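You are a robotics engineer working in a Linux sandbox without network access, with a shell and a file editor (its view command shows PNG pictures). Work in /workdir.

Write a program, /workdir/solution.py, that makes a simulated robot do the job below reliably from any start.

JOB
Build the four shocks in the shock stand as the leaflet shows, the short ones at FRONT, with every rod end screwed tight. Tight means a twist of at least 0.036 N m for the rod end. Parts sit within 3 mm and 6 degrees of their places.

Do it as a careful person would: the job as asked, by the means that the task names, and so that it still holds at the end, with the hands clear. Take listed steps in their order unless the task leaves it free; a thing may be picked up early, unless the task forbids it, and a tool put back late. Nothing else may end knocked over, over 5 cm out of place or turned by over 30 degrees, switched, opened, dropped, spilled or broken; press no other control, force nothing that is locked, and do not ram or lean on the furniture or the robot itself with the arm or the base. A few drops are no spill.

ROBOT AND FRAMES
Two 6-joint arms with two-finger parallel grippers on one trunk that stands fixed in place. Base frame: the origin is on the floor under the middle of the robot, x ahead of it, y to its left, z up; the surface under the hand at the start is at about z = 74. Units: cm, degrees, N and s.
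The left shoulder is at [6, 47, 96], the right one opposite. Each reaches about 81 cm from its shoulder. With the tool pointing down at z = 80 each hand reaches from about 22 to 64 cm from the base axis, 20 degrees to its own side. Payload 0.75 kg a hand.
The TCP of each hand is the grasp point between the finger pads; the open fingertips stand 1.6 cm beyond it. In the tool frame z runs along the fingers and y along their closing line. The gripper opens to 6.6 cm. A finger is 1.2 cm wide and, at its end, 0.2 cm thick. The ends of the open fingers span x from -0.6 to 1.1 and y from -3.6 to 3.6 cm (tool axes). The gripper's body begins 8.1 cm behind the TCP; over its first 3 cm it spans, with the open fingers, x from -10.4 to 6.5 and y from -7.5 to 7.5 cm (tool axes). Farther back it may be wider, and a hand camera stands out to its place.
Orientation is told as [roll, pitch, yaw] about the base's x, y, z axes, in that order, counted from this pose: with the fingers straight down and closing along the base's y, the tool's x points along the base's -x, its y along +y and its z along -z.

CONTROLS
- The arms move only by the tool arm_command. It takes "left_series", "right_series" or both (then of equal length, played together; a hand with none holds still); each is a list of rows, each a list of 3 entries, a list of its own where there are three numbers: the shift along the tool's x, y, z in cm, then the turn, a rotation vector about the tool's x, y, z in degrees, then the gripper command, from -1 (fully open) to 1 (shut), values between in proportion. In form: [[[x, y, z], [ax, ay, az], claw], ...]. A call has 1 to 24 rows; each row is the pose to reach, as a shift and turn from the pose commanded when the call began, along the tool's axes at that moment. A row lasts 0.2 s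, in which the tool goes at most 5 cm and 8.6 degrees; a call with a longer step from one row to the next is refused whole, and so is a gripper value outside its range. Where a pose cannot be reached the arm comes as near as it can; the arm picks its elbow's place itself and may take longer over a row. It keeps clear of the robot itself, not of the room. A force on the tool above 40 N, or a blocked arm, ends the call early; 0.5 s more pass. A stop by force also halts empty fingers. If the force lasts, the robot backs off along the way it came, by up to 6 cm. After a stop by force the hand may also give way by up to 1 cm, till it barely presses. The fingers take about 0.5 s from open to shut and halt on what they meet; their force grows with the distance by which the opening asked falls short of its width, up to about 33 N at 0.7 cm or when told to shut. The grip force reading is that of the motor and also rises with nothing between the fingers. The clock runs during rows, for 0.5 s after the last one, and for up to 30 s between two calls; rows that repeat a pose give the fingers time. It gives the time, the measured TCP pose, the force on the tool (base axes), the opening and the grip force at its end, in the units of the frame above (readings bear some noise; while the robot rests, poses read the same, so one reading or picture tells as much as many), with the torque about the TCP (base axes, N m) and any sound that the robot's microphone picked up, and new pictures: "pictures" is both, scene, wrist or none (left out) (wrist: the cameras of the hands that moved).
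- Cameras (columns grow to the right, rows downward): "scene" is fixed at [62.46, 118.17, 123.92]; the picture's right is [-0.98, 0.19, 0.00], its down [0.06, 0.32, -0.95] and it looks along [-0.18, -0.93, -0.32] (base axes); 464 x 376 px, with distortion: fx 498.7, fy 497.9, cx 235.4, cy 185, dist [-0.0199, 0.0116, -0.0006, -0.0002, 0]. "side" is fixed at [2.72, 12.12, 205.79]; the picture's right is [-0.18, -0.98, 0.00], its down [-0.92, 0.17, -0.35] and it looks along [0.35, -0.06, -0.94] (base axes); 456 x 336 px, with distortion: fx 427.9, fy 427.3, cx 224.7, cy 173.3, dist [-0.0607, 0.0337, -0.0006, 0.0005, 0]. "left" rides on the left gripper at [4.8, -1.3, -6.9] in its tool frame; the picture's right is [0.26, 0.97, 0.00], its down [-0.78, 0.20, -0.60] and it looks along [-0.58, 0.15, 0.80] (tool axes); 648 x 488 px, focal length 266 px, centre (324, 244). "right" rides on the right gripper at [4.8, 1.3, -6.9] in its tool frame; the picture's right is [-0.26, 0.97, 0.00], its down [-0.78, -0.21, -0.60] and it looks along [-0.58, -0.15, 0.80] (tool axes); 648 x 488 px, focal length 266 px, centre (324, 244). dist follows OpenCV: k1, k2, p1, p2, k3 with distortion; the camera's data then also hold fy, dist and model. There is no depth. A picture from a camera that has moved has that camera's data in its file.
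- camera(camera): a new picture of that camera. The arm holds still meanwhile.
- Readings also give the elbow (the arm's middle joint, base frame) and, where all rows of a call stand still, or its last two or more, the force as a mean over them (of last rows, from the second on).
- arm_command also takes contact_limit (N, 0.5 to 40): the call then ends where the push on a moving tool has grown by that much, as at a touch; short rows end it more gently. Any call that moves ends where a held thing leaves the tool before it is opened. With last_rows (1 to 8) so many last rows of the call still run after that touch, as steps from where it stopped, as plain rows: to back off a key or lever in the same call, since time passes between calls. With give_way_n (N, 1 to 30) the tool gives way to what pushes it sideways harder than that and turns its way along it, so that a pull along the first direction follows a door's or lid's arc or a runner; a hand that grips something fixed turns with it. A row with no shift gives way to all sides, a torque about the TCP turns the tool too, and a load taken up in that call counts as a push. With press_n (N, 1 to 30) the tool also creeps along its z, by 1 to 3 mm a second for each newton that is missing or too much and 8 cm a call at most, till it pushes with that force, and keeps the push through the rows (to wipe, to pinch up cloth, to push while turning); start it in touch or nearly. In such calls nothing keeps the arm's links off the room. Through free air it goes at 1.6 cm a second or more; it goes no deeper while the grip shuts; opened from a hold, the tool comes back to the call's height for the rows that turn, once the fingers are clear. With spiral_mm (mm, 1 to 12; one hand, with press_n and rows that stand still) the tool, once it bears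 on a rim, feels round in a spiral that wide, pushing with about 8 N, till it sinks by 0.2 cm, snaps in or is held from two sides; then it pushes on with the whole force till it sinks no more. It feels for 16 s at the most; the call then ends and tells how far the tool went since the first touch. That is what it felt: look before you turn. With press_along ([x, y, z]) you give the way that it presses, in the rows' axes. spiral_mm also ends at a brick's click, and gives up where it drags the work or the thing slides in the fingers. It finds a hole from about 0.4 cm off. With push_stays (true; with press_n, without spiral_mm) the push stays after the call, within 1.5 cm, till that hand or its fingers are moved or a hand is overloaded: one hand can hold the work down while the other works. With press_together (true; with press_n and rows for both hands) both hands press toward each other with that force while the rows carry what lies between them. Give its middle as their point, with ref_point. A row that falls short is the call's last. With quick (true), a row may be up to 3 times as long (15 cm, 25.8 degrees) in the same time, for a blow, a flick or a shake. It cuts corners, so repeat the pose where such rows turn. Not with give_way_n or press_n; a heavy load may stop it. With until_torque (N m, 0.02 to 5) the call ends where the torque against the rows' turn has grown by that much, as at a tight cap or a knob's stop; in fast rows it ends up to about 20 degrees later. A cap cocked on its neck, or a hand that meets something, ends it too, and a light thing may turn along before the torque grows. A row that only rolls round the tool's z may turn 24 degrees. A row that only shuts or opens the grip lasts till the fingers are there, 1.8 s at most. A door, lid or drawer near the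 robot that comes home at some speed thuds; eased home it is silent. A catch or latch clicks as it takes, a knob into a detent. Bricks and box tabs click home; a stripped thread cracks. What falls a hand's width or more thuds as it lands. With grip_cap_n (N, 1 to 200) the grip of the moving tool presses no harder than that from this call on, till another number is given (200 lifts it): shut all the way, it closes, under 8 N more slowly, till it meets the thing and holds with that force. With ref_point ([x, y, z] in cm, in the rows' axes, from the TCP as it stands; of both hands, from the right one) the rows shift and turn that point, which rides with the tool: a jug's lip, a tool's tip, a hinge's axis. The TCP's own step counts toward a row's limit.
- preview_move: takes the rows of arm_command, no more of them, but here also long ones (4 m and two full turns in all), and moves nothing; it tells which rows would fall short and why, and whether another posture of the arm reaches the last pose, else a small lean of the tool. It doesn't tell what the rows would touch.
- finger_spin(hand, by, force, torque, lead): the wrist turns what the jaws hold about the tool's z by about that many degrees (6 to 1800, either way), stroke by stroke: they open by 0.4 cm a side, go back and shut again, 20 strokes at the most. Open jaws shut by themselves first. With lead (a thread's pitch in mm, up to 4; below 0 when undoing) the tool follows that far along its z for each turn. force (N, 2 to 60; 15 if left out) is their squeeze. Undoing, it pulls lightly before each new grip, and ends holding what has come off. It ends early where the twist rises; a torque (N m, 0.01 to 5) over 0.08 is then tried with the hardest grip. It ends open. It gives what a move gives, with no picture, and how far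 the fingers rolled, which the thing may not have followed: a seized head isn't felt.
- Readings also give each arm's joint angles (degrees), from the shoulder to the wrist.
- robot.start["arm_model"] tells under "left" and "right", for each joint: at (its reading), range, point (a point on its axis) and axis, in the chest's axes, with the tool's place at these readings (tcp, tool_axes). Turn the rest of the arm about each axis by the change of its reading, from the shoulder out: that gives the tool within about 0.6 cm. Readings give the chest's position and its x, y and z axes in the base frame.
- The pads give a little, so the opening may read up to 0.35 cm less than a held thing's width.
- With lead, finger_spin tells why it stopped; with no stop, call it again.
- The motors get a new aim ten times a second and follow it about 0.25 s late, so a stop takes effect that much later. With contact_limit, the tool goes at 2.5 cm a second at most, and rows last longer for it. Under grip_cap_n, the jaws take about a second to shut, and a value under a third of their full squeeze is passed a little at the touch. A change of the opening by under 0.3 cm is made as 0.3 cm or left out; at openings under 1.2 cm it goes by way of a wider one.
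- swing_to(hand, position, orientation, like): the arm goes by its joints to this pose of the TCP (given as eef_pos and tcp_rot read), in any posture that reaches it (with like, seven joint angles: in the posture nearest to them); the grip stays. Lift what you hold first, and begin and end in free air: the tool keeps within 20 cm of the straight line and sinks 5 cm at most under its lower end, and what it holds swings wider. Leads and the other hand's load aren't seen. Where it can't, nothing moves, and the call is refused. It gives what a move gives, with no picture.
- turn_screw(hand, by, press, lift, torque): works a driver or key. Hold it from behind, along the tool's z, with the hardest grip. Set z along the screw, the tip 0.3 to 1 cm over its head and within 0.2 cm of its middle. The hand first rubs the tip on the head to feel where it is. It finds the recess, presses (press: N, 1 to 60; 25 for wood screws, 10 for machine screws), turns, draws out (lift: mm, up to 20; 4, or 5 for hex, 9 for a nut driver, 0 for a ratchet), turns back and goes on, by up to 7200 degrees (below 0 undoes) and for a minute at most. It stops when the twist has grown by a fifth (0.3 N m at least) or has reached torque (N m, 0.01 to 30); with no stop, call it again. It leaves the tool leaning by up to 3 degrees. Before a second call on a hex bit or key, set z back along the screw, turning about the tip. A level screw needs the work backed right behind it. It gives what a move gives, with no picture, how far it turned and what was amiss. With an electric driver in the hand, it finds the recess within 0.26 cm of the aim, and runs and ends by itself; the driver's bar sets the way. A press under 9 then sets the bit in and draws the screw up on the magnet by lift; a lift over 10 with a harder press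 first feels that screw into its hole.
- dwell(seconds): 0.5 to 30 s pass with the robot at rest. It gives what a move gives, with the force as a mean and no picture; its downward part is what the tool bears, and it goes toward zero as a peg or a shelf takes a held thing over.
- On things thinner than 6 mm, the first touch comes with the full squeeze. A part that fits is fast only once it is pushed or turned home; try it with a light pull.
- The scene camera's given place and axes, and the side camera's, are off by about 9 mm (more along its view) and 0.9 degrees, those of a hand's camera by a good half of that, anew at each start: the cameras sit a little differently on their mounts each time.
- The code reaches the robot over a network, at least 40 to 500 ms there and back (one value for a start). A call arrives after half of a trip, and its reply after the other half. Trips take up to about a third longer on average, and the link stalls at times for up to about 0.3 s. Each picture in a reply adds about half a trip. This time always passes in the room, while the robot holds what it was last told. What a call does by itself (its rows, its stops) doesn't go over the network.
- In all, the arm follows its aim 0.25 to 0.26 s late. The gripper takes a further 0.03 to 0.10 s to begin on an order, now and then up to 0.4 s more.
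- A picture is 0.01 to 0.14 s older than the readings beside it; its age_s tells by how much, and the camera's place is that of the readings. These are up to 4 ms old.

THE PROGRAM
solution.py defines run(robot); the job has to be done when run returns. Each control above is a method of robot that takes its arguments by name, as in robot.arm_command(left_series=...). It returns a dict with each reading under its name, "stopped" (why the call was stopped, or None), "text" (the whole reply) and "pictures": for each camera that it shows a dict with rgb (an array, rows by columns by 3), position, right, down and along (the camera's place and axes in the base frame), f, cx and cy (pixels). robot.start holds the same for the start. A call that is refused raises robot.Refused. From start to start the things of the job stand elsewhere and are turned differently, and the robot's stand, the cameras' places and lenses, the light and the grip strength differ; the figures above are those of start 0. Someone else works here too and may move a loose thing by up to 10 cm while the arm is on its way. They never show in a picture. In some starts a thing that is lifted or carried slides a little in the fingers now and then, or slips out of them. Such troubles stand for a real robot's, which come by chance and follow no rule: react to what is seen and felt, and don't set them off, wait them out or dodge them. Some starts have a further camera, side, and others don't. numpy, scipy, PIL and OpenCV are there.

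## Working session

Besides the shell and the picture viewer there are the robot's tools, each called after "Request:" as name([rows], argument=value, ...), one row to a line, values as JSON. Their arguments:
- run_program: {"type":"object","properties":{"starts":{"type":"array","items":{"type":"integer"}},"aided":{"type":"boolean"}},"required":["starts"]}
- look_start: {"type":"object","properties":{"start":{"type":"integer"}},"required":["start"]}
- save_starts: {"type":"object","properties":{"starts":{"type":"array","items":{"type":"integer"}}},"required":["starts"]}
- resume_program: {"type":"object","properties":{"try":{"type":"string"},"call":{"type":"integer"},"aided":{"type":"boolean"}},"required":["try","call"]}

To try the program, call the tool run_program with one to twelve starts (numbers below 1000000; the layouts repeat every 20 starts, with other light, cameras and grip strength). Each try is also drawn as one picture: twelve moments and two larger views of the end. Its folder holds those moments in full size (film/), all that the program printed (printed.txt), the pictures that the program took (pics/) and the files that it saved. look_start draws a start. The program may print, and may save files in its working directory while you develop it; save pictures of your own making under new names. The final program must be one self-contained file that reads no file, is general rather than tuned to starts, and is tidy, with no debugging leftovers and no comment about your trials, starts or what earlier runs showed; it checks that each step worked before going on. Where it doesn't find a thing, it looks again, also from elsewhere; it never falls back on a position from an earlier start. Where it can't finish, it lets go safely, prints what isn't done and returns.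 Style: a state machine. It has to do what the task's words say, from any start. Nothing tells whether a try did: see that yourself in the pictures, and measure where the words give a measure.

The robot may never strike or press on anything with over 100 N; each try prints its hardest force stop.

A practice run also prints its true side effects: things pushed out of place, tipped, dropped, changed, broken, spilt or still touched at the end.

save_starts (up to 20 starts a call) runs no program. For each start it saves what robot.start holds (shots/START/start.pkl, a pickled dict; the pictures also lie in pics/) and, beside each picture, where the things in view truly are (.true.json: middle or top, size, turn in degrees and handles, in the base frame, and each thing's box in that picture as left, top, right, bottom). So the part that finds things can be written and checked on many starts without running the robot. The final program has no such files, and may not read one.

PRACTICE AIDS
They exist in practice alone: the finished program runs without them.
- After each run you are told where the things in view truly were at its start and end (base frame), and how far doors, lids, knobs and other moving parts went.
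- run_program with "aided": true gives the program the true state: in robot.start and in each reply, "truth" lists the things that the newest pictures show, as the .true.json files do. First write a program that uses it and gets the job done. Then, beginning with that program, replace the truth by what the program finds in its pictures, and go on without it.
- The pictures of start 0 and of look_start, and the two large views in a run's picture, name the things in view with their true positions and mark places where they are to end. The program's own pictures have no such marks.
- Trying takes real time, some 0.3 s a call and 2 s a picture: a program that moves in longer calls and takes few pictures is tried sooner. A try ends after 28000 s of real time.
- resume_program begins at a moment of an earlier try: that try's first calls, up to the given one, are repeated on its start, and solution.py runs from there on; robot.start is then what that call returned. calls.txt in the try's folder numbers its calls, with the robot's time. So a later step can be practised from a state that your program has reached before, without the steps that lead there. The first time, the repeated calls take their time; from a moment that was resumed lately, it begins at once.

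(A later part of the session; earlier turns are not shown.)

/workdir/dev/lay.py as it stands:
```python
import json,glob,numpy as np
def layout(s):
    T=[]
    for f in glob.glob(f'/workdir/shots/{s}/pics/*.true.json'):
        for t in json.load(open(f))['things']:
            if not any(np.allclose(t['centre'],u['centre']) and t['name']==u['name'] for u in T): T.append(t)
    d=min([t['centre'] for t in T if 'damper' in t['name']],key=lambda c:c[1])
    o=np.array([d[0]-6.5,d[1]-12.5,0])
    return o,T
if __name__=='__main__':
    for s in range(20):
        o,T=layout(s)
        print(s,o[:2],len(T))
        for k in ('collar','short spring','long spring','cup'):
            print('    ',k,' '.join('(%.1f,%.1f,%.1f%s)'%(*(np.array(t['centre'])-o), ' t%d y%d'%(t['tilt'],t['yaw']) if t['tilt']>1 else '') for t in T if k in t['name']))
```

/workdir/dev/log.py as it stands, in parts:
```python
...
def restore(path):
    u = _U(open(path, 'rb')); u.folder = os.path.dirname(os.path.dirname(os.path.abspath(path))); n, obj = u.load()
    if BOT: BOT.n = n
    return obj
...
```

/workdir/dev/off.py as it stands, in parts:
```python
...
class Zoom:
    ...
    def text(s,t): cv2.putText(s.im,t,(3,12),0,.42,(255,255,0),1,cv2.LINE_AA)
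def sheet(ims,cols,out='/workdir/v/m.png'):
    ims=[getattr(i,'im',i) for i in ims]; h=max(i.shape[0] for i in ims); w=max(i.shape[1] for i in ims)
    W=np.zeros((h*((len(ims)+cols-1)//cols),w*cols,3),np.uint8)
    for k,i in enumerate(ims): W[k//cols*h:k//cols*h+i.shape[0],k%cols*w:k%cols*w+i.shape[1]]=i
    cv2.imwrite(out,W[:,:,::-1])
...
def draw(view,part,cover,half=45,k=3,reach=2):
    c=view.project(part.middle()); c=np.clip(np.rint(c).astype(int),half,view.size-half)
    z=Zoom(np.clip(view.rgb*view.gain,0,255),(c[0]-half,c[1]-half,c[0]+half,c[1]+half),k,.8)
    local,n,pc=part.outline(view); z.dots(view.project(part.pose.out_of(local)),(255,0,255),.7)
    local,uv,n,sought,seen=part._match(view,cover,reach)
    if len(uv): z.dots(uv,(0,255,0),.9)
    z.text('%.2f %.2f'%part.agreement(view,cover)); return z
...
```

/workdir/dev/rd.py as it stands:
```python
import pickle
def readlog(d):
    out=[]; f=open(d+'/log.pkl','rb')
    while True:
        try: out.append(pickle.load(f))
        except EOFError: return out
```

Request:
run_program(starts=[0,5,3,19], aided=true)

```text
start 0: the program ran to its end; ended at 700 s after 282 calls; force stops 0; side effects: none; picture: runs/017_start0/film.png
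truly, at the start (base frame, cm): short damper middle [51.5, 16.2, 80.4], turned -90.0 degrees; spring collar middle [35.0, 35.7, 74.4], turned -95.0 degrees; short spring middle [57.3, -14.5, 77.0], turned 55.0 degrees; spring cup middle [33.5, 6.9, 75.3], turned -90.0 degrees; short damper middle [51.5, 27.2, 80.4], turned -65.0 degrees; spring collar middle [33.5, 20.4, 75.3], turned -90.0 degrees; short spring middle [37.5, -22.5, 77.9], turned 45.0 degrees; spring cup middle [30.0, 1.3, 75.3], turned 36.0 degrees; long damper middle [51.5, 10.7, 81.2], turned -110.0 degrees; spring collar middle [33.5, 14.6, 75.3], turned -90.0 degrees; long spring middle [38.8, -27.4, 78.7], turned 71.0 degrees; spring cup middle [39.6, -16.2, 75.3], turned 1.0 degrees; long damper middle [51.5, 21.7, 81.2], turned -80.0 degrees; spring collar middle [42.5, 39.4, 74.4], turned -126.0 degrees; long spring middle [46.7, -30.3, 78.7], turned -114.0 degrees; spring cup middle [42.7, -20.5, 75.3], turned -87.0 degrees
truly, at the end (base frame, cm): short damper middle [45.0, 5.4, 81.2], turned -88.0 degrees; spring collar middle [35.0, 35.7, 74.4], turned -95.0 degrees; short spring middle [57.2, -14.5, 77.0], turned 55.0 degrees; spring cup middle [33.5, 6.9, 75.3], turned -90.0 degrees; short damper middle [39.6, 10.2, 76.1], turned -159.0 degrees; spring collar middle [33.5, 20.4, 75.3], turned -90.0 degrees; short spring middle [37.5, -22.5, 77.9], turned 45.0 degrees; spring cup middle [30.0, 1.3, 75.3], turned 36.0 degrees; long damper middle [45.0, -4.2, 82.0], turned -90.0 degrees; spring collar middle [33.5, 14.6, 75.3], turned -90.0 degrees; long spring middle [38.8, -27.4, 78.7], turned 71.0 degrees; spring cup middle [39.6, -16.2, 75.3], turned 1.0 degrees; long damper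 middle [56.9, -9.8, 75.2], turned -144.0 degrees; spring collar middle [42.5, 39.4, 74.4], turned -126.0 degrees; long spring middle [46.7, -30.3, 78.7], turned -114.0 degrees; spring cup middle [42.7, -20.5, 75.3], turned -87.0 degrees
Setback: injected drop
Setback: a short damper slipped from the fingers
Setback: injected drop
Setback: a short damper slipped from the fingers
In place: the long damper of shock 3
Setback: injected drop
Setback: a long damper slipped from the fingers
In place: the short damper of shock 1
Setback: the right hand has no free way
Not done: the short damper of shock 2 is not in place; the long damper of shock 4 is not i

start 5: the program ran to its end; ended at 600 s after 268 calls; force stops 0; side effects: none; picture: runs/017_start5/film.png
truly, at the start (base frame, cm): short damper middle [51.5, 11.2, 80.4], turned -90.0 degrees; spring collar middle [33.5, 21.2, 75.3], turned -90.0 degrees; short spring middle [54.7, -26.8, 77.9], turned -89.0 degrees; spring cup middle [30.8, 1.5, 75.3], turned 72.0 degrees; short damper middle [51.5, 22.2, 80.4], turned -65.0 degrees; spring collar middle [33.5, 15.4, 75.3], turned -90.0 degrees; short spring middle [35.5, -15.9, 77.9], turned -46.0 degrees; spring cup middle [29.7, -27.6, 75.3], turned -139.0 degrees; long damper middle [51.5, 5.7, 81.2], turned -110.0 degrees; spring collar middle [33.5, 9.6, 75.3], turned -90.0 degrees; long spring middle [42.5, -41.8, 77.8], turned -27.0 degrees; spring cup middle [37.5, -21.0, 75.3], turned 122.0 degrees; long damper middle [51.5, 16.7, 81.2], turned -80.0 degrees; spring collar middle [41.0, 21.2, 75.3], turned -90.0 degrees; long spring middle [51.5, -45.8, 77.8], turned 35.0 degrees; spring cup middle [38.9, -25.9, 75.3],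 turned -54.0 degrees
truly, at the end (base frame, cm): short damper middle [46.6, 12.6, 76.0], turned 162.0 degrees; spring collar middle [33.5, 21.2, 75.3], turned -90.0 degrees; short spring middle [54.7, -26.8, 77.9], turned -89.0 degrees; spring cup middle [30.8, 1.5, 75.3], turned 72.0 degrees; short damper middle [45.0, 0.4, 81.2], turned -83.0 degrees; spring collar middle [33.5, 15.4, 75.3], turned -90.0 degrees; short spring middle [35.5, -15.9, 77.9], turned -46.0 degrees; spring cup middle [29.7, -27.6, 75.3], turned -139.0 degrees; long damper middle [45.0, -9.2, 82.0], turned -90.0 degrees; spring collar middle [33.5, 9.6, 75.3], turned -90.0 degrees; long spring middle [42.5, -41.8, 77.8], turned -27.0 degrees; spring cup middle [37.5, -21.0, 75.3], turned 122.0 degrees; long damper middle [50.8, -0.1, 76.0], turned -102.0 degrees; spring collar middle [41.0, 21.2, 75.3], turned -90.0 degrees; long spring middle [51.5, -45.8, 77.8], turned 35.0 degrees; spring cup middle [38.9, -25.9, 75.3], turned -54.0 degrees
Setback: injected drop
Setback: a short damper slipped from the fingers
Setback: injected drop
Setback: a short damper slipped from the fingers
Setback: injected drop
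Setback: a long damper slipped from the fingers
In place: the long damper of shock 3
In place: the short damper of shock 1
Setback: the right hand has no free way
Setback: the right hand has no free way
Not done: the short damper of shock 2 is not in place; the long damper of shock 4 is not i

start 3: the program ran to its end; ended at 556 s after 245 calls; force stops 0; side effects: none; picture: runs/017_start3/film.png
truly, at the start (base frame, cm): short damper middle [51.5, 1.2, 80.4], turned -90.0 degrees; spring collar middle [29.6, 12.1, 75.3], turned 47.0 degrees; short spring middle [58.9, -21.3, 75.2], turned -93.0 degrees; spring cup middle [32.8, -9.8, 75.3], turned -76.0 degrees; short damper middle [51.5, 12.2, 80.4], turned -65.0 degrees; spring collar middle [26.1, 21.2, 74.4], turned 105.0 degrees; short spring middle [43.5, -33.3, 77.9], turned -90.0 degrees; spring cup middle [39.2, -38.3, 75.3], turned -21.0 degrees; long damper middle [51.5, -4.3, 81.2], turned -110.0 degrees; spring collar middle [33.5, -0.4, 75.3], turned -90.0 degrees; long spring middle [60.1, -51.5, 75.2], turned 67.0 degrees; spring cup middle [29.3, -24.4, 75.3], turned 8.0 degrees; long damper middle [51.5, 6.7, 81.2], turned -80.0 degrees; spring collar middle [39.6, 24.3, 74.4], turned 128.0 degrees; long spring middle [49.2, -54.0, 75.3], turned 6.0 degrees; spring cup middle [29.5, -17.0, 75.3], turned -177.0 degrees
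truly, at the end (base frame, cm): short damper middle [32.1, 11.9, 75.9], turned 156.0 degrees; spring collar middle [29.6, 12.1, 75.3], turned 47.0 degrees; short spring middle [58.9, -21.3, 75.2], turned -93.0 degrees; spring cup middle [20.1, -12.0, 74.4], turned -11.0 degrees; short damper middle [19.6, -11.3, 5.6], turned -128.0 degrees; spring collar middle [26.1, 21.2, 74.4], turned 105.0 degrees; short spring middle [43.5, -33.3, 77.9], turned -90.0 degrees; spring cup middle [39.2, -38.3, 75.3], turned -21.0 degrees; long damper middle [50.6, -8.6, 76.5], turned -176.0 degrees; spring collar middle [33.5, -0.4, 75.3], turned -90.0 degrees; long spring middle [60.1, -51.5, 75.2], turned 67.0 degrees; spring cup middle [29.3, -24.4, 75.3], turned 8.0 degrees; long damper middle [45.0, -19.2, 82.0], turned -91.0 degrees; spring collar middle [39.6, 24.3, 74.4], turned 128.0 degrees; long spring middle [49.2, -54.0, 75.3], turned 6.0 degrees; spring cup middle [29.5, -17.0, 75.3], turned -177.0 degrees
Setback: injected drop
Setback: a long damper slipped from the fingers
Setback: injected drop
Setback: a short damper slipped from the fingers
Setback: injected drop
Setback: a short damper slipped from the fingers
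In place: the long damper of shock 3
Setback: the right hand has no free way
Setback: the right hand has no free way
Setback: the right hand has no free way
Setback: the right hand has no free way
Setback: the right hand has no free way
Not done: the short damper of shock 1 is not in place; the short damper of shock 2 is not

start 19: the program ran to its end; ended at 392 s after 177 calls; force stops 0; side effects: none; picture: runs/017_start19/film.png
truly, at the start (base frame, cm): short damper middle [56.5, 6.2, 80.4], turned -90.0 degrees; spring collar middle [38.5, 16.2, 75.3], turned -90.0 degrees; short spring middle [59.7, -5.6, 77.9], turned -9.0 degrees; spring cup middle [37.4, -4.4, 75.3], turned -47.0 degrees; short damper middle [56.5, 17.2, 80.4], turned -65.0 degrees; spring collar middle [38.5, 10.4, 75.3], turned -90.0 degrees; short spring middle [44.0, -25.4, 77.9], turned -104.0 degrees; spring cup middle [38.5, -8.9, 75.3], turned -90.0 degrees; long damper middle [56.5, 0.7, 81.2], turned -110.0 degrees; spring collar middle [34.2, 3.6, 75.3], turned -1.0 degrees; long spring middle [38.0, -48.9, 77.8], turned -3.0 degrees; spring cup middle [36.5, -13.8, 75.3], turned -64.0 degrees; long damper middle [56.5, 11.7, 81.2], turned -80.0 degrees; spring collar middle [47.2, 29.7, 74.4], turned 124.0 degrees; long spring middle [64.2, -39.7, 75.2], turned 88.0 degrees; spring cup middle [34.8, -18.6, 75.3], turned -114.0 degrees
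truly, at the end (base frame, cm): short damper middle [56.7, -4.5, 80.1], turned -73.0 degrees; spring collar middle [38.5, 16.2, 75.3], turned -90.0 degrees; short spring middle [64.3, -9.1, 75.2], turned 87.0 degrees; spring cup middle [37.4, -4.4, 75.3], turned -47.0 degrees; short damper middle [56.5, 17.2, 80.4], turned -65.0 degrees; spring collar middle [38.5, 10.4, 75.3], turned -90.0 degrees; short spring middle [44.0, -25.4, 77.9], turned -104.0 degrees; spring cup middle [38.5, -8.9, 75.3], turned -90.0 degrees; long damper middle [61.1, -4.7, 75.3], turned 167.0 degrees; spring collar middle [34.2, 3.6, 75.3], turned -1.0 degrees; long spring middle [38.0, -48.9, 77.8], turned -3.0 degrees; spring cup middle [36.5, -13.8, 75.3], turned -64.0 degrees; long damper middle [44.1, 3.7, 76.0], turned -94.0 degrees; spring collar middle [47.2, 29.7, 74.4], turned 124.0 degrees; long spring middle [64.2, -39.7, 75.2], turned 88.0 degrees; spring cup middle [34.8, -18.6, 75.3], turned -114.0 degrees
Setback: injected drop
Setback: a long damper slipped from the fingers
Setback: a short damper slipped from the fingers
Setback: injected drop
Setback: a short damper slipped from the fingers
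Setback: the left arm stopped: stopped in row 6 (left hand): the held thing left the tool; the commanded pose is now the measured one
Setback: a short damper slipped from the fingers
Setback: a short damper is not where it was
Setback: a short damper is not where it was
Setback: a short damper is not where it was
Setback: a short damper is not where it was
Setback: a short damper is not where it was
Setback: a short damper is not where it was
Setback: a short damper is not where it was
Not done: the short damper of shock 1 is not in place; the short damper of shock 2 is not
```

```bash
cd /workdir; for s in 0 5; do echo "--- $s"; grep -E "ROUTE|SETBACK|DROP|loose|CHECK|examine|load |end;" runs/017_start$s/log.txt | cut -c1-260 | uniq -f 2 | head -42; done
```

```text
--- 0
[47 102] ROUTE left short damper [ 6.53 18.02 80.44] -> [0.  7.2] the short damper of shock 1 cost 0.9 lean 10 cpu 2.9
[49 114]    examine True short damper [ 6.54 18.02 80.44] yaw 90 tilt 0.5 [0.74 0.78] ['short damper [ 6.5 18.  80.4] y-90.0 t0']
[54 125] DROP short damper at [ 6.55 18.18 90.2 ]
[56 128] SETBACK injected drop
[56 128] SETBACK a short damper slipped from the fingers
[59 131]    loose [] TRUE []
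[59 131] ROUTE left short damper [ 6.52 29.04 80.44] -> [0.  2.4] the short damper of shock 2 cost 1.4 lean 20 cpu 2.0
[61 138]    examine True short damper [ 6.52 29.04 80.45] yaw 90 tilt 0.2 [0.75 0.82] ['short damper [ 6.5 29.  80.4] y-65.0 t0']
[67 151] DROP short damper at [ 4.87 15.73 94.19]
[69 154] SETBACK injected drop
[69 154] SETBACK a short damper slipped from the fingers
[72 158]    loose [] TRUE []
[72 158] ROUTE left long damper [ 6.51 12.5  81.22] -> [ 0.  -2.4] the long damper of shock 3 cost 1.6 lean 30 cpu 3.1
[74 165]    examine True long damper [ 6.52 12.5  81.22] yaw 90 tilt 0.7 [0.68 0.89] ['long damper [ 6.5 12.5 81.2] y-110.0 t0']
[85 187]    load True mid [-0.22 -2.57 85.56] yaw 52 tilt 0.0 slid [-0.17 -0.05 -0.03] agree [0.67 0.86 0.79 0.67] ['long damper [-0.2 -2.6 85.5] y-123.0 t1']
[89 194]    load True mid [-0.17 -2.29 85.28] yaw 93 tilt 0.8 slid [-0.08 -0.13 -0.06] agree [0.66 0.95 0.8  0.86] ['long damper [-0.2 -2.3 85.2] y-85.0 t1']
[98 206] CHECK long damper [ 0.05 -0.05  0.1 ] tilt 0.1 sup 0.85 tries 0 ['long damper [ 0.1 -2.5 82. ] y-89.0 t0']
[98 206] ROUTE left long damper [ 6.5  23.53 81.22] -> [ 0.  -7.2] the long damper of shock 4 cost 3.1 lean 40 cpu 1.1
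[100 215]    examine True long damper [ 6.5  23.54 81.23] yaw 90 tilt 0.1 [0.55 0.76] ['long damper [ 6.5 23.5 81.2] y-80.0 t0']
[108 236] DROP long damper at [ 1.04 -2.6  92.45]
[110 239] SETBACK injected drop
[110 239] SETBACK a long damper slipped from the fingers
[114 250]    loose [] TRUE ['long damper [11.9 -8.  75.2] y-144.0 t91']
[114 250] ROUTE left short damper [ 6.53 18.02 80.43] -> [0.  7.2] the short damper of shock 1 cost 0.9 lean 10 cpu 0.1
[116 255]    examine True short damper [ 6.53 18.06 80.44] yaw 90 tilt 0.7 [0.74 0.79] ['short damper [ 6.5 18.1 80.4] y-90.0 t0']
[127 281]    load True mid [-0.02  7.05 84.56] yaw 85 tilt 0.4 slid [-0.04 -0.01 -0.03] agree [0.62 0.96 0.77 0.92] ['short damper [ 0.   7.1 84.5] y-92.0 t0']
[139 298] CHECK short damper [-0.03 -0.07 -0.  ] tilt 0.2 sup 0.79 tries 0 ['short damper [ 0.   7.2 81.2] y-88.0 t0']
[143 311]    loose [] TRUE ['short damper [-5.4 12.  76.1] y-159.0 t90', 'long damper [11.9 -8.  75.2] y-144.0 t91']
[151 334]    loose ['short damper [-5.42 12.   75.91] t93 y-69 s0.4'] TRUE ['short damper [-5.4 12.  76.1] y-159.0 t90', 'long damper [11.9 -8.  75.2] y-144.0 t91']
[163 367]    loose ['short damper [-5.25 12.02 75.91] t93 y-67 s0.4'] TRUE ['short damper [-5.4 12.  76.1] y-159.0 t90', 'long damper [11.9 -8.  75.2] y-144.0 t91']
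[175 399]    loose ['short damper [-5.25 12.02 75.91] t93 y-67 s0.4', 'rod end [ 14.6  -12.35  74.6 ] t90 y-127 s0.5'] TRUE ['short damper [-5.4 12.  76.1] y-159.0 t90', 'long damper [11.9 -8.  75.2] y-144.0 t91']
[202 477]    loose ['short damper [-5.35 11.97 75.91] t93 y-68 s0.4', 'rod end [ 14.6  -12.35  74.6 ] t90 y-127 s0.5'] TRUE ['short damper [-5.4 12.  76.1] y-159.0 t90', 'long damper [11.9 -8.  75.2] y-144.0 t91']
[204 480]    loose ['short damper [-5.35 11.97 75.91] t93 y-68 s0.4', 'rod end [ 14.6  -12.35  74.6 ] t90 y-127 s0.5', 'rod end [10.25 -9.93 75.5 ] t90 y88 s0.5'] TRUE ['short damper [-5.4 12.  76.1] y-159.0 t90', 'long damper [11.9 -8.  75.2] y-144.0 t91']
[217 517]    loose ['short damper [-5.35 11.97 75.91] t93 y-68 s0.4', 'rod end [ 14.6  -12.35  74.6 ] t90 y-127 s0.5', 'rod end [10.25 -9.93 75.5 ] t90 y88 s0.5', 'rod end [-25.66 -36.58  74.6 ] t90 y90 s0.4'] TRUE ['short damper [-5.4 12.  76.1] y-159.0 t90',
[229 550] SETBACK the right hand has no free way
[231 554]    loose ['short damper [-5.35 11.97 75.91] t93 y-68 s0.4', 'rod end [ 14.6  -12.35  74.6 ] t90 y-127 s0.5', 'rod end [10.25 -9.93 75.5 ] t90 y88 s0.5', 'rod end [-25.66 -36.58  74.6 ] t90 y90 s0.4'] TRUE ['short damper [-5.4 12.  76.1] y-159.0 t90',
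[241 583]    loose ['short damper [-5.35 11.97 75.91] t93 y-68 s0.4', 'rod end [ 14.6  -12.35  74.6 ] t90 y-127 s0.5', 'rod end [10.25 -9.93 75.5 ] t90 y88 s0.5', 'rod end [-25.66 -36.58  74.6 ] t90 y90 s0.4', 'rod end [-5.61 10.6  75.5 ] t90 y-61 s0.8'] TRUE 
[247 602]    loose ['short damper [-5.35 11.97 75.91] t93 y-68 s0.4', 'rod end [ 14.6  -12.35  74.6 ] t90 y-127 s0.5', 'rod end [10.25 -9.93 75.5 ] t90 y88 s0.5', 'rod end [-25.66 -36.58  74.6 ] t90 y90 s0.4', 'rod end [-5.61 10.81 75.5 ] t90 y-58 s0.8'] TRUE 
[250 610]    loose ['short damper [-5.2  12.19 75.91] t93 y-67 s0.4', 'rod end [ 14.6  -12.35  74.6 ] t90 y-127 s0.5', 'rod end [10.25 -9.93 75.5 ] t90 y88 s0.5', 'rod end [-25.66 -36.58  74.6 ] t90 y90 s0.4', 'rod end [-5.61 10.81 75.5 ] t90 y-58 s0.8'] TRUE 
[254 622]    loose ['short damper [-5.2  12.19 75.91] t93 y-67 s0.4', 'rod end [ 14.6  -12.35  74.6 ] t90 y-127 s0.5', 'rod end [10.25 -9.93 75.5 ] t90 y88 s0.5', 'rod end [-5.61 10.81 75.5 ] t90 y-58 s0.8'] TRUE ['short damper [-5.4 12.  76.1] y-159.0 t90', '
[282 700] end; real 916 s, cpu 60 s
--- 5
[47 91] ROUTE left short damper [ 6.46 29.17 80.43] -> [0.  2.4] the short damper of shock 2 cost 1.9 lean 35 cpu 4.9
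[49 106]    examine True short damper [ 6.52 29.05 80.44] yaw 90 tilt 0.2 [0.78 0.8 ] ['short damper [ 6.5 29.  80.4] y-65.0 t0']
[54 115] DROP short damper at [ 6.44 29.17 93.52]
[56 117] SETBACK injected drop
[56 117] SETBACK a short damper slipped from the fingers
[59 121]    loose ['rod end [-15.39 -21.96  74.6 ] t90 y-163 s0.7'] TRUE []
[59 121] ROUTE left short damper [ 6.45 18.06 80.44] -> [0.  7.2] the short damper of shock 1 cost 2.3 lean 20 cpu 3.9
[61 129]    examine True short damper [ 6.47 18.05 80.45] yaw 90 tilt 0.5 [0.76 0.74] ['short damper [ 6.5 18.  80.4] y-90.0 t0']
[67 140] DROP short damper at [ 2.72 13.15 93.55]
[69 143] SETBACK injected drop
[69 143] SETBACK a short damper slipped from the fingers
[72 146]    loose ['rod end [-15.39 -21.96  74.6 ] t90 y-163 s0.7'] TRUE []
[72 146] ROUTE left long damper [ 6.57 23.5  81.22] -> [ 0.  -2.4] the long damper of shock 3 cost 2.9 lean 50 cpu 4.9
[74 156]    examine True long damper [ 6.54 23.49 81.22] yaw 90 tilt 0.2 [0.5  0.92] ['long damper [ 6.5 23.5 81.2] y-80.0 t0']
[81 170] DROP long damper at [ 0.73 -0.69 92.33]
[83 172] SETBACK injected drop
[83 172] SETBACK a long damper slipped from the fingers
[87 182]    loose ['rod end [-15.39 -21.96  74.6 ] t90 y-163 s0.7'] TRUE ['short damper [ 1.6 19.4 76. ] y162.0 t93', 'long damper [ 5.8  6.7 76. ] y-102.0 t92']
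[87 182] ROUTE left long damper [ 6.49 12.54 81.22] -> [ 0.  -2.4] the long damper of shock 3 cost 2.7 lean 50 cpu 1.4
[89 189]    examine True long damper [ 6.51 12.52 81.22] yaw 90 tilt 0.1 [0.5  0.75] ['long damper [ 6.5 12.5 81.2] y-110.0 t0']
[99 211]    load True mid [-0.09 -2.51 85.31] yaw 77 tilt 0.7 slid [-0.19 -0.07 -0.01] agree [0.45 0.94 0.8  0.76] ['long damper [-0.1 -2.5 85.2] y-104.0 t0']
[102 213]    load True mid [ 0.08 -2.15 85.11] yaw 90 tilt 0.4 slid [-0.14 -0.08 -0.01] agree [0.46 0.93 0.8  0.71] ['long damper [ 0.1 -2.2 85. ] y-92.0 t1']
[110 222] CHECK long damper [-0.05 -0.01  0.13] tilt 0.5 sup 0.78 tries 0 ['long damper [ 0.  -2.4 82. ] y-90.0 t0']
[110 222] ROUTE left short damper [ 6.68 28.93 80.43] -> [0.  7.2] the short damper of shock 1 cost 1.5 lean 25 cpu 0.2
[112 227]    examine True short damper [ 6.68 28.94 80.42] yaw 90 tilt 0.2 [0.77 0.76] ['short damper [ 6.6 28.9 80.4] y-65.0 t0']
[119 238]    load True mid [-0.18  7.16 84.68] yaw 100 tilt 0.4 slid [-0.02 -0.05 -0.16] agree [0.71 0.93 0.76 0.89] ['short damper [-0.2  7.1 84.6] y-69.0 t0']
[122 240]    load True mid [-0.02  7.36 84.5 ] yaw 93 tilt 0.2 slid [-0.01 -0.03 -0.16] agree [0.72 0.94 0.76 0.87] ['short damper [ 0.   7.3 84.4] y-80.0 t0']
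[132 252] CHECK short damper [ 0.01 -0.02  0.05] tilt 0.6 sup 0.76 tries 0 ['short damper [ 0.   7.2 81.2] y-83.0 t0']
[136 264]    loose ['rod end [-15.39 -21.96  74.6 ] t90 y-163 s0.7'] TRUE ['short damper [ 1.6 19.4 76. ] y162.0 t93', 'long damper [ 5.8  6.7 76. ] y-102.0 t92']
[140 275]    loose ['rod end [-15.39 -21.96  74.6 ] t90 y-163 s0.7', 'short damper [ 6.16  5.28 75.91] t93 y109 s1.0'] TRUE ['short damper [ 1.6 19.4 76. ] y162.0 t93', 'long damper [ 5.8  6.7 76. ] y-102.0 t92']
[144 286]    loose ['rod end [-15.39 -21.96  74.6 ] t90 y-163 s0.7', 'short damper [ 6.35  5.59 75.91] t93 y115 s1.0'] TRUE ['short damper [ 1.6 19.4 76. ] y162.0 t93', 'long damper [ 5.8  6.7 76. ] y-102.0 t92']
[161 331]    loose ['rod end [-15.48 -22.09  74.6 ] t90 y-164 s0.7', 'short damper [ 6.35  5.59 75.91] t93 y115 s1.0'] TRUE ['short damper [ 1.6 19.4 76. ] y162.0 t93', 'long damper [ 5.8  6.7 76. ] y-102.0 t92']
[164 338]    loose ['rod end [-15.48 -22.09  74.6 ] t90 y-164 s0.7', 'short damper [ 6.38  5.62 75.91] t93 y117 s1.0'] TRUE ['short damper [ 1.6 19.4 76. ] y162.0 t93', 'long damper [ 5.8  6.7 76. ] y-102.0 t92']
[184 388]    loose ['rod end [-15.48 -22.09  74.6 ] t90 y-164 s0.7', 'short damper [ 6.4   5.69 75.91] t93 y114 s1.0'] TRUE ['short damper [ 1.6 19.4 76. ] y162.0 t93', 'long damper [ 5.8  6.7 76. ] y-102.0 t92']
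[188 397]    loose ['rod end [-15.48 -22.09  74.6 ] t90 y-164 s0.7', 'short damper [ 6.34  6.07 75.91] t93 y114 s1.0'] TRUE ['short damper [ 1.6 19.4 76. ] y162.0 t93', 'long damper [ 5.8  6.7 76. ] y-102.0 t92']
[191 405]    loose ['rod end [-15.48 -22.09  74.6 ] t90 y-164 s0.7', 'short damper [ 6.26  6.   75.91] t93 y114 s1.0'] TRUE ['short damper [ 1.6 19.4 76. ] y162.0 t93', 'long damper [ 5.8  6.7 76. ] y-102.0 t92']
[201 426]    loose ['rod end [-15.48 -22.09  74.6 ] t90 y-164 s0.7', 'short damper [ 6.26  6.   75.91] t93 y114 s1.0', 'rod end [ 15.76 -21.91  74.6 ] t90 y-178 s0.4'] TRUE ['short damper [ 1.6 19.4 76. ] y162.0 t93', 'long damper [ 5.8  6.7 76. ] y-102.0 t92'
[211 450]    loose ['rod end [-15.48 -22.09  74.6 ] t90 y-164 s0.7', 'short damper [ 6.26  6.   75.91] t93 y114 s1.0'] TRUE ['short damper [ 1.6 19.4 76. ] y162.0 t93', 'long damper [ 5.8  6.7 76. ] y-102.0 t92']
[212 456] SETBACK the right hand has no free way
[214 459]    loose ['rod end [-15.48 -22.09  74.6 ] t90 y-164 s0.7', 'short damper [ 6.26  6.   75.91] t93 y114 s1.0'] TRUE ['short damper [ 1.6 19.4 76. ] y162.0 t93', 'long damper [ 5.8  6.7 76. ] y-102.0 t92']
[217 467] SETBACK the right hand has no free way
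[219 471]    loose ['rod end [-15.48 -22.09  74.6 ] t90 y-164 s0.7', 'short damper [ 6.26  6.   75.91] t93 y114 s1.0'] TRUE ['short damper [ 1.6 19.4 76. ] y162.0 t93', 'long damper [ 5.8  6.7 76. ] y-102.0 t92']
```

```bash
cd /workdir && for s in 3 19; do echo "--- $s"; grep -E "ROUTE|SETBACK|DROP|loose|CHECK|examine|load |end;" runs/017_start$s/log.txt | cut -c1-330 | uniq -f 2 | head -32; done
```

```text
--- 3
[47 92] ROUTE right long damper [ 6.5  12.53 81.22] -> [ 0.  -7.2] the long damper of shock 4 cost 1.1 lean 25 cpu 4.3
[49 106]    examine True long damper [ 6.5  12.52 81.22] yaw 90 tilt 0.2 [0.77 0.87] ['long damper [ 6.5 12.5 81.2] y-110.0 t0']
[54 114] DROP long damper at [ 6.31 10.   80.56]
[56 116] SETBACK injected drop
[56 116] SETBACK a long damper slipped from the fingers
[59 120]    loose ['long spring [  4.28 -37.32  75.28] t90 y96 s3.4', 'long spring [ 15.08 -34.77  75.28] t90 y157 s2.0', 'short spring [13.82 -4.53 75.28] t90 y-3 s3.7'] TRUE ['short spring [13.9 -4.5 75.2] y-93.0 t90', 'long damper [ 5.6  8.3 76.5] y-174.0 t85', 'long spring [ 15.1 -34.7  75.2] y67.0 t90', 'long spring [  4.2 
[59 120] ROUTE right short damper [ 6.5  18.03 80.45] -> [0.  2.4] the short damper of shock 2 cost 1.4 lean 30 cpu 6.4
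[61 130]    examine True short damper [ 6.5  18.02 80.47] yaw 90 tilt 0.1 [0.74 0.76] ['short damper [ 6.5 18.  80.4] y-90.0 t0']
[69 144] DROP short damper at [ 4.55 10.77 82.55]
[71 146] SETBACK injected drop
[71 146] SETBACK a short damper slipped from the fingers
[74 150]    loose ['long spring [  4.28 -37.32  75.28] t90 y96 s3.4', 'long spring [ 15.08 -34.77  75.28] t90 y157 s2.0', 'short spring [13.82 -4.53 75.28] t90 y-3 s3.7', 'short damper [ 5.77  7.26 75.91] t93 y88 s0.8'] TRUE ['short damper [-12.9  28.7  75.9] y156.0 t93', 'short spring [13.9 -4.5 75.2] y-93.0 t90', 'long damper 
[74 150] ROUTE left short damper [ 6.48 29.03 80.44] -> [0.  7.2] the short damper of shock 1 cost 2.0 lean 45 cpu 3.0
[76 159]    examine True short damper [ 6.49 29.02 80.45] yaw 90 tilt 0.5 [0.55 0.65] ['short damper [ 6.5 29.  80.4] y-65.0 t0']
[83 176] DROP short damper at [ 0.53  8.72 93.83]
[85 178] SETBACK injected drop
[85 178] SETBACK a short damper slipped from the fingers
[89 188]    loose ['long spring [  4.28 -37.32  75.28] t90 y96 s3.4', 'long spring [ 15.08 -34.77  75.28] t90 y157 s2.0', 'short damper [ 5.77  7.26 75.91] t93 y88 s0.8', 'short spring [13.83 -4.53 75.28] t90 y-3 s3.6'] TRUE ['short damper [-12.9  28.7  75.9] y156.0 t93', 'short spring [13.9 -4.5 75.2] y-93.0 t90', 'long damper 
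[89 188] ROUTE right long damper [ 6.48 23.53 81.21] -> [ 0.  -2.4] the long damper of shock 3 cost 6.6 lean 35 cpu 1.1
[91 193]    examine True long damper [ 6.5  23.53 81.24] yaw 90 tilt 0.3 [0.54 0.94] ['long damper [ 6.5 23.5 81.2] y-80.0 t0']
[101 214]    load True mid [-0.31 -2.32 85.34] yaw 123 tilt 0.6 slid [-0.34  0.2  -0.02] agree [0.58 0.83 0.84 0.73] ['long damper [-0.3 -2.4 85.3] y-60.0 t1']
[105 219]    load True mid [-0.13 -2.4  85.28] yaw 87 tilt 0.2 slid [-0.12  0.25 -0.05] agree [0.58 0.9  0.86 0.73] ['long damper [-0.1 -2.4 85.2] y-93.0 t0']
[116 231] CHECK long damper [ 0.02 -0.02  0.12] tilt 0.2 sup 0.82 tries 0 ['long damper [ 0.  -2.4 82. ] y-91.0 t0']
[119 241]    loose ['long spring [  4.28 -37.32  75.28] t90 y96 s3.4', 'long spring [ 15.08 -34.77  75.28] t90 y157 s2.0', 'short damper [ 5.77  7.26 75.91] t93 y88 s0.8', 'short spring [13.83 -4.53 75.28] t90 y-3 s3.6'] TRUE ['short damper [-12.9  28.7  75.9] y156.0 t93', 'short spring [13.9 -4.5 75.2] y-93.0 t90', 'short dampe
[121 245]    loose ['long spring [  4.28 -37.32  75.28] t90 y96 s3.4', 'long spring [ 15.08 -34.77  75.28] t90 y157 s2.0', 'short damper [ 5.89  7.27 75.91] t93 y86 s0.8', 'short spring [13.83 -4.53 75.28] t90 y-3 s3.6'] TRUE ['short damper [-12.9  28.7  75.9] y156.0 t93', 'short spring [13.9 -4.5 75.2] y-93.0 t90', 'short dampe
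[157 334]    loose ['short damper [ 5.89  7.27 75.91] t93 y86 s0.8', 'short spring [13.83 -4.53 75.28] t90 y-3 s3.6', 'long spring [ 15.08 -34.77  75.28] t90 y157 s4.7', 'long spring [  4.29 -37.36  75.28] t90 y96 s4.0'] TRUE ['short damper [-12.9  28.7  75.9] y156.0 t93', 'short spring [13.9 -4.5 75.2] y-93.0 t90', 'short dampe
[160 345] SETBACK the right hand has no free way
[163 351]    loose ['short damper [ 5.89  7.27 75.91] t93 y86 s0.8', 'short spring [13.83 -4.53 75.28] t90 y-3 s3.6', 'long spring [ 15.08 -34.77  75.28] t90 y157 s4.7', 'long spring [  4.29 -37.36  75.28] t90 y96 s4.0'] TRUE ['short damper [-12.9  28.7  75.9] y156.0 t93', 'short spring [13.9 -4.5 75.2] y-93.0 t90', 'short dampe
[166 359]    loose ['short damper [ 5.78  7.32 75.91] t93 y88 s0.8', 'short spring [13.83 -4.53 75.28] t90 y-3 s3.6', 'long spring [ 15.08 -34.77  75.28] t90 y157 s4.7', 'long spring [  4.29 -37.36  75.28] t90 y96 s4.0'] TRUE ['short damper [-12.9  28.7  75.9] y156.0 t93', 'short spring [13.9 -4.5 75.2] y-93.0 t90', 'short dampe
[168 364]    loose ['short damper [ 5.73  7.19 75.91] t93 y88 s0.8', 'long spring [ 15.08 -34.77  75.28] t90 y157 s4.7', 'long spring [  4.29 -37.36  75.28] t90 y96 s4.0', 'short spring [13.86 -4.54 75.28] t90 y-3 s3.8'] TRUE ['short damper [-12.9  28.7  75.9] y156.0 t93', 'short spring [13.9 -4.5 75.2] y-93.0 t90', 'short dampe
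[173 376]    loose ['short damper [ 5.62  7.37 75.91] t93 y90 s0.8', 'long spring [ 15.08 -34.77  75.28] t90 y157 s4.7', 'long spring [  4.29 -37.36  75.28] t90 y96 s4.0', 'short spring [13.86 -4.54 75.28] t90 y-3 s3.8'] TRUE ['short damper [-12.9  28.7  75.9] y156.0 t93', 'short spring [13.9 -4.5 75.2] y-93.0 t90', 'short dampe
[201 445] SETBACK the right hand has no free way
--- 19
[49 103] ROUTE right long damper [ 6.52 12.58 81.2 ] -> [ 0.  -7.2] the long damper of shock 4 cost 3.4 lean 35 cpu 4.9
[51 118]    examine True long damper [ 6.47 12.51 81.21] yaw 90 tilt 0.6 [0.7  0.85] ['long damper [ 6.5 12.5 81.2] y-110.0 t0']
[61 136] DROP long damper at [ 6.   10.08 83.85]
[63 139] SETBACK injected drop
[63 139] SETBACK a long damper slipped from the fingers
[66 143]    loose ['long spring [ 14.23 -27.98  75.28] t90 y178 s1.1'] TRUE ['short spring [14.3  2.7 75.2] y87.0 t90', 'long damper [11.1  7.1 75.3] y167.0 t101', 'long spring [ 14.2 -27.9  75.2] y88.0 t90']
[66 143] ROUTE left short damper [ 6.47 29.12 80.43] -> [0.  2.4] the short damper of shock 2 cost 8.3 lean 55 cpu 5.5
[68 155]    examine True short damper [ 6.45 29.09 80.43] yaw 90 tilt 0.4 [0.48 0.34] ['short damper [ 6.5 29.  80.4] y-65.0 t0']
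[79 174]    load False mid [ 6.82 28.71 83.29] yaw 80 tilt 2.0 slid [-0.05  0.13  0.4 ] agree [0.51 0.75 0.85 0.06] ['short damper [ 6.5 29.  80.4] y-65.0 t0']
[79 174] SETBACK a short damper slipped from the fingers
[83 178] CHECK short damper [-0.05  0.03  0.09] tilt 0.1 sup 0.76 tries 0 ['short damper [ 6.5 29.  80.4] y-65.0 t0']
[83 178] ROUTE left short damper [ 6.45 29.03 80.51] -> [0.  7.2] the short damper of shock 1 cost 4.4 lean 50 cpu 0.7
[87 188]    examine True short damper [ 6.42 29.01 80.52] yaw 87 tilt 0.0 [0.56 0.32] ['short damper [ 6.5 29.  80.4] y-65.0 t0']
[95 204] DROP short damper at [ 3.68 19.65 79.98]
[97 207] SETBACK injected drop
[97 207] SETBACK a short damper slipped from the fingers
[100 211]    loose ['long spring [ 14.23 -27.98  75.28] t90 y178 s1.1', 'short spring [14.25  7.59 75.28] t90 y173 s1.0', 'short damper [10.49 11.22 75.91] t93 y85 s0.8'] TRUE ['short spring [14.3  2.7 75.2] y87.0 t90', 'long damper [11.1  7.1 75.3] y167.0 t101', 'long damper [-3.6 15.3 76. ] y-96.0 t92', 'long spring [ 14.2 -27
[102 217]    loose ['long spring [ 14.23 -27.98  75.28] t90 y178 s1.1', 'short spring [14.24  7.59 75.28] t90 y174 s1.5', 'short damper [10.65 11.27 75.91] t93 y83 s0.8', 'short damper [-2.78 20.03 75.91] t93 y174 s0.6'] TRUE ['short spring [14.3  2.7 75.2] y87.0 t90', 'long damper [11.1  7.1 75.3] y167.0 t101', 'long damper [-3
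[102 217] ROUTE left short damper [-2.78 20.03 75.91] -> [0.  7.2] the short damper of shock 1 cost 7.7 lean 50 cpu 2.1
[104 225]    examine True short damper [-2.76 20.03 75.91] yaw -6 tilt 93.0 [0.84 0.47] []
[112 240] SETBACK the left arm stopped: stopped in row 6 (left hand): the held thing left the tool; the commanded pose is now the measured one
[112 240] SETBACK a short damper slipped from the fingers
[117 250]    loose ['long spring [ 14.23 -27.98  75.28] t90 y178 s1.1', 'short spring [14.24  7.59 75.28] t90 y174 s1.5', 'short damper [10.65 11.27 75.91] t93 y83 s0.8'] TRUE ['short spring [14.3  2.7 75.2] y87.0 t90', 'long damper [11.1  7.1 75.3] y167.0 t101', 'long damper [-5.9 15.5 76. ] y-94.0 t92', 'long spring [ 14.2 -27
[119 255]    loose ['long spring [ 14.23 -27.98  75.28] t90 y178 s1.1', 'short spring [14.22  7.66 75.28] t90 y174 s1.4', 'short damper [10.5  11.17 75.91] t93 y84 s0.8', 'rod end [-6.18 -8.74 75.5 ] t90 y-143 s0.5'] TRUE ['short spring [14.3  2.7 75.2] y87.0 t90', 'long damper [11.1  7.1 75.3] y167.0 t101', 'long damper [-5.9 1
[122 264]    loose ['long spring [ 14.23 -27.98  75.28] t90 y178 s1.1', 'short spring [14.22  7.66 75.28] t90 y174 s1.4', 'short damper [10.5  11.17 75.91] t93 y84 s0.8', 'rod end [-6.18 -8.74 75.5 ] t90 y-143 s0.5', 'collar [-11.6   33.    75.17] t28 y-139 s0.5'] TRUE ['short spring [14.3  2.7 75.2] y87.0 t90', 'long damper [11
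[124 270] ROUTE left short damper [ 6.53 18.02 80.43] -> [ 6.5 12.5] None cost 8.5 lean 50 cpu 3.4
[127 284]    examine False short damper [ 6.41 17.98 80.43] yaw 90 tilt 1.5 [0. 0.] ['short damper [ 6.5 18.  80.4] y-90.0 t0']
[127 284] SETBACK a short damper is not where it was
[127 284] ROUTE left short damper [ 6.47 29.02 80.43] -> [0.  2.4] the short damper of shock 2 cost 8.7 lean 60 cpu 3.4
[130 292]    examine False short damper [ 6.47 29.03 80.43] yaw 90 tilt 0.2 [0.46 0.13] ['short damper [ 6.5 29.  80.4] y-65.0 t0']
[130 292] SETBACK a short damper is not where it was
[130 292] ROUTE left short damper [ 6.47 29.03 80.43] -> [0.  7.2] the short damper of shock 1 cost 4.4 lean 50 cpu 1.6
```

```bash
cd /workdir && sed -n '/^\[66 143\] ROUTE/,/^\[87 188\]/p' runs/017_start19/log.txt | cut -c1-220; sed -n '/^\[104 225\]/,/^\[112 240\] SETBACK a/p' runs/017_start19/log.txt | cut -c1-220
```

```text
[66 143] ROUTE left short damper [ 6.47 29.12 80.43] -> [0.  2.4] the short damper of shock 2 cost 8.3 lean 55 cpu 5.5
[66 143] == approach
[67 155]    move l 21 to [ 4.91 32.   91.2 ] miss [-0.12 -0.17  0.17] dq [ 0.2  -0.21  0.07 -0.   -0.    0.09] F [-0.2, -1.4, -1.2] T [0.0, -0.12, 0.08] op 2.03 0.1 
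[68 155]    look l True 230 0.50 [ 0.   -0.    0.   -0.01  0.    0.01]
[68 155]    examine True short damper [ 6.45 29.09 80.43] yaw 90 tilt 0.4 [0.48 0.34] ['short damper [ 6.5 29.  80.4] y-65.0 t0']
[68 155] == pick
[69 159]    move l 6 to [ 6.29 29.42 86.13] miss [-0.08  0.1  -0.29] dq [-0.11  0.22  0.07 -0.27  0.21  0.25] F [-2.1, 1.3, -2.5] T [0.04, -0.06, 0.05] op 2.03 0.0 
[70 160]    move l 1 to [ 6.29 29.43 86.13] miss [ 0.    0.   -0.05] dq [ 0.01  0.06  0.01  0.12 -0.03 -0.03] F [2.7, -0.4, -2.9] T [-0.08, -0.01, -0.08] op 2.03 0.0 
[70 160]    settled l [ 0.    0.   -0.05] [-0.34  0.   -0.05]
[71 162]    move l 1 to [ 6.29 29.43 85.23] miss [ 0.09 -0.01  0.47] dq [ 0.01 -0.5   0.09  0.16 -0.15  0.07] F [2.0, -0.4, 1.5] T [-0.06, 0.09, -0.07] op 2.03 0.0 
[72 163]    move l 1 to [ 6.29 29.43 85.23] miss [0.07 0.02 0.3 ] dq [-0.   -0.34  0.12  0.25 -0.16 -0.18] F [5.3, -2.8, -0.4] T [0.05, -0.02, 0.06] op 2.03 0.1 
[73 165]    move l 1 to [ 6.29 29.43 85.23] miss [-0.05 -0.02  0.11] dq [-0.01 -0.14  0.09  0.01  0.15 -0.04] F [-2.5, 0.2, 0.6] T [0.14, 0.02, 0.0] op 2.03 0.2 
[73 165]    settled l [-0.05 -0.02  0.11] [-0.54 -0.25 -0.16]
[74 166]    opening l 0.0 -> 0.27 32.5 
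[75 168]    move l 4 to [ 6.23 29.39 88.37] miss [-0.14  0.1  -0.25] dq [-0.02  0.03  0.25 -0.41 -0.02  0.47] F [-0.1, 1.1, -2.1] T [0.0, 0.02, -0.1] op 0.27 32.8 
[75 168] == carry
[75 168] == put_aside
[75 168] == carry
[76 170]    move l 2 to [ 6.35 29.31 88.16] miss [-0.1   0.08  0.07] dq [-0.04 -0.26  0.24 -0.35  0.07  0.22] F [-7.6, 3.0, -0.3] T [0.05, -0.11, 0.08] op 0.27 32.1 
[77 170]    look l True 229 0.47 [ 0.01  0.    0.    0.   -0.    0.02]
[78 174]    move r 11 to [ 2.89 24.48 84.  ] miss [ 0.58 -0.25  0.19] dq [-0.44  0.42 -1.12 -0.28  0.52  0.31] F [5.9, 4.7, -1.6] T [-0.19, 0.11, 0.04] op 6.59 0.0 
[79 174]    look r False 0 0.00 [0. 0. 0. 0. 0. 0.]
[79 174]    load False mid [ 6.82 28.71 83.29] yaw 80 tilt 2.0 slid [-0.05  0.13  0.4 ] agree [0.51 0.75 0.85 0.06] ['short damper [ 6.5 29.  80.4] y-65.0 t0']
[79 174] == lose
[79 174] SETBACK a short damper slipped from the fingers
[79 174] == release
[80 176]    opening l 1.38 -> 1.37 0.0 
[81 178]    move l 3 to [ 6.46 29.72 90.83] miss [-0.02 -0.08  0.05] dq [-0.01  0.09 -0.21 -0.03  0.35  0.22] F [1.3, -0.1, -2.0] T [-0.01, -0.07, 0.0] op 1.37 0.1 
[81 178] == check
[82 178]    look l True 168 0.58 [ 0.01  0.    0.    0.01 -0.01  0.01]
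[83 178]    look r False 0 0.00 [0. 0. 0. 0. 0. 0.]
[83 178] CHECK short damper [-0.05  0.03  0.09] tilt 0.1 sup 0.76 tries 0 ['short damper [ 6.5 29.  80.4] y-65.0 t0']
[83 178] == choose
[83 178] ROUTE left short damper [ 6.45 29.03 80.51] -> [0.  7.2] the short damper of shock 1 cost 4.4 lean 50 cpu 0.7
[83 178] == approach
[85 186]    move r 23 to [-10.8  -35.61 103.96] miss [-0.11  0.11  0.24] dq [ 0.07 -0.5   0.08  0.2   0.    0.03] F [-0.7, 0.2, 0.3] T [-0.04, 0.08, -0.01] op 6.59 0.1 
[86 188]    move l 3 to [ 4.96 31.59 91.62] miss [0.1  0.19 0.19] dq [-0.26 -0.2   0.03  0.1   0.18 -0.24] F [5.5, -2.0, -0.4] T [0.05, 0.03, -0.08] op 1.98 0.1 
[87 188]    look l True 250 0.50 [-0.    0.   -0.    0.01  0.01 -0.01]
[104 225]    look l True 94 0.44 [ 0.01  0.    0.   -0.   -0.01  0.02]
[104 225]    examine True short damper [-2.76 20.03 75.91] yaw -6 tilt 93.0 [0.84 0.47] []
[104 225] == pick
[105 228]    move l 6 to [-7.23 20.5  77.4 ] miss [-0.06  0.13 -0.19] dq [-0.05  0.04  0.32 -0.17 -0.22  0.14] F [-2.4, 5.9, 0.6] T [-0.08, 0.01, -0.06] op 2.03 0.1 
[106 230]    move l 1 to [-7.23 20.51 77.4 ] miss [0.06 0.03 0.04] dq [-0.01  0.    0.01 -0.32  0.1   0.3 ] F [4.1, -5.6, -3.0] T [-0.05, 0.08, -0.07] op 2.03 0.0 
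[106 230]    settled l [0.07 0.03 0.05] [-0.22 -0.28 -0.12]
[107 231]    move l 1 to [-7.24 20.53 76.49] miss [0.03 0.02 0.14] dq [ 0.02 -0.15  0.1  -0.29  0.14  0.25] F [-2.7, 4.2, 2.4] T [-0.12, -0.01, -0.05] op 2.01 0.2 
[108 233]    move l 1 to [-7.23 20.52 76.49] miss [ 0.05 -0.01  0.14] dq [ 0.01 -0.06 -0.17  0.2   0.28 -0.43] F [-0.6, 0.9, -0.4] T [0.05, -0.01, 0.03] op 2.03 0.1 
[109 234]    move l 1 to [-7.23 20.52 76.49] miss [ 0.05 -0.08  0.14] dq [-0.01 -0.11 -0.01 -0.21 -0.09 -0.16] F [-0.8, 2.6, 1.0] T [-0.09, -0.03, -0.06] op 2.01 0.0 
[109 234]    settled l [ 0.05 -0.09  0.14] [-0.32 -0.45 -0.62]
[110 235]    opening l 0.0 -> 0.27 32.9 
[111 237]    move l 4 to [-7.15 20.46 79.67] miss [-0.02  0.1  -0.14] dq [-0.01  0.08  0.21 -0.33 -0.05  0.28] F [1.2, -3.2, -2.5] T [-0.01, 0.07, -0.04] op 0.27 32.6 
[111 237] == carry
[112 240] stopped: stopped in row 6 (left hand): the held thing left the tool; the commanded pose is now the measured one
[112 240] SETBACK the left arm stopped: stopped in row 6 (left hand): the held thing left the tool; the commanded pose is now the measured one
[112 240] == recover
[112 240] == lose
[112 240] SETBACK a short damper slipped from the fingers
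```

```bash
cd /workdir && cat > /tmp/x.py <<'E'
exec(open('/workdir/dev/off.py').read())
out=[]
for f in sorted(glob.glob('/workdir/runs/017_start19/ck/*examine*'))[1:6]+sorted(glob.glob('/workdir/runs/017_start19/ck/*load*'))[:1]:
    part,views,c=restore(f)
    for v in views:
        z=draw(v,part,c,half=100,k=1.6); z.text('          '+f[-16:-4]); out.append(z)
sheet(out,4)
E
python3 /tmp/x.py
```

```text
(no output)
```

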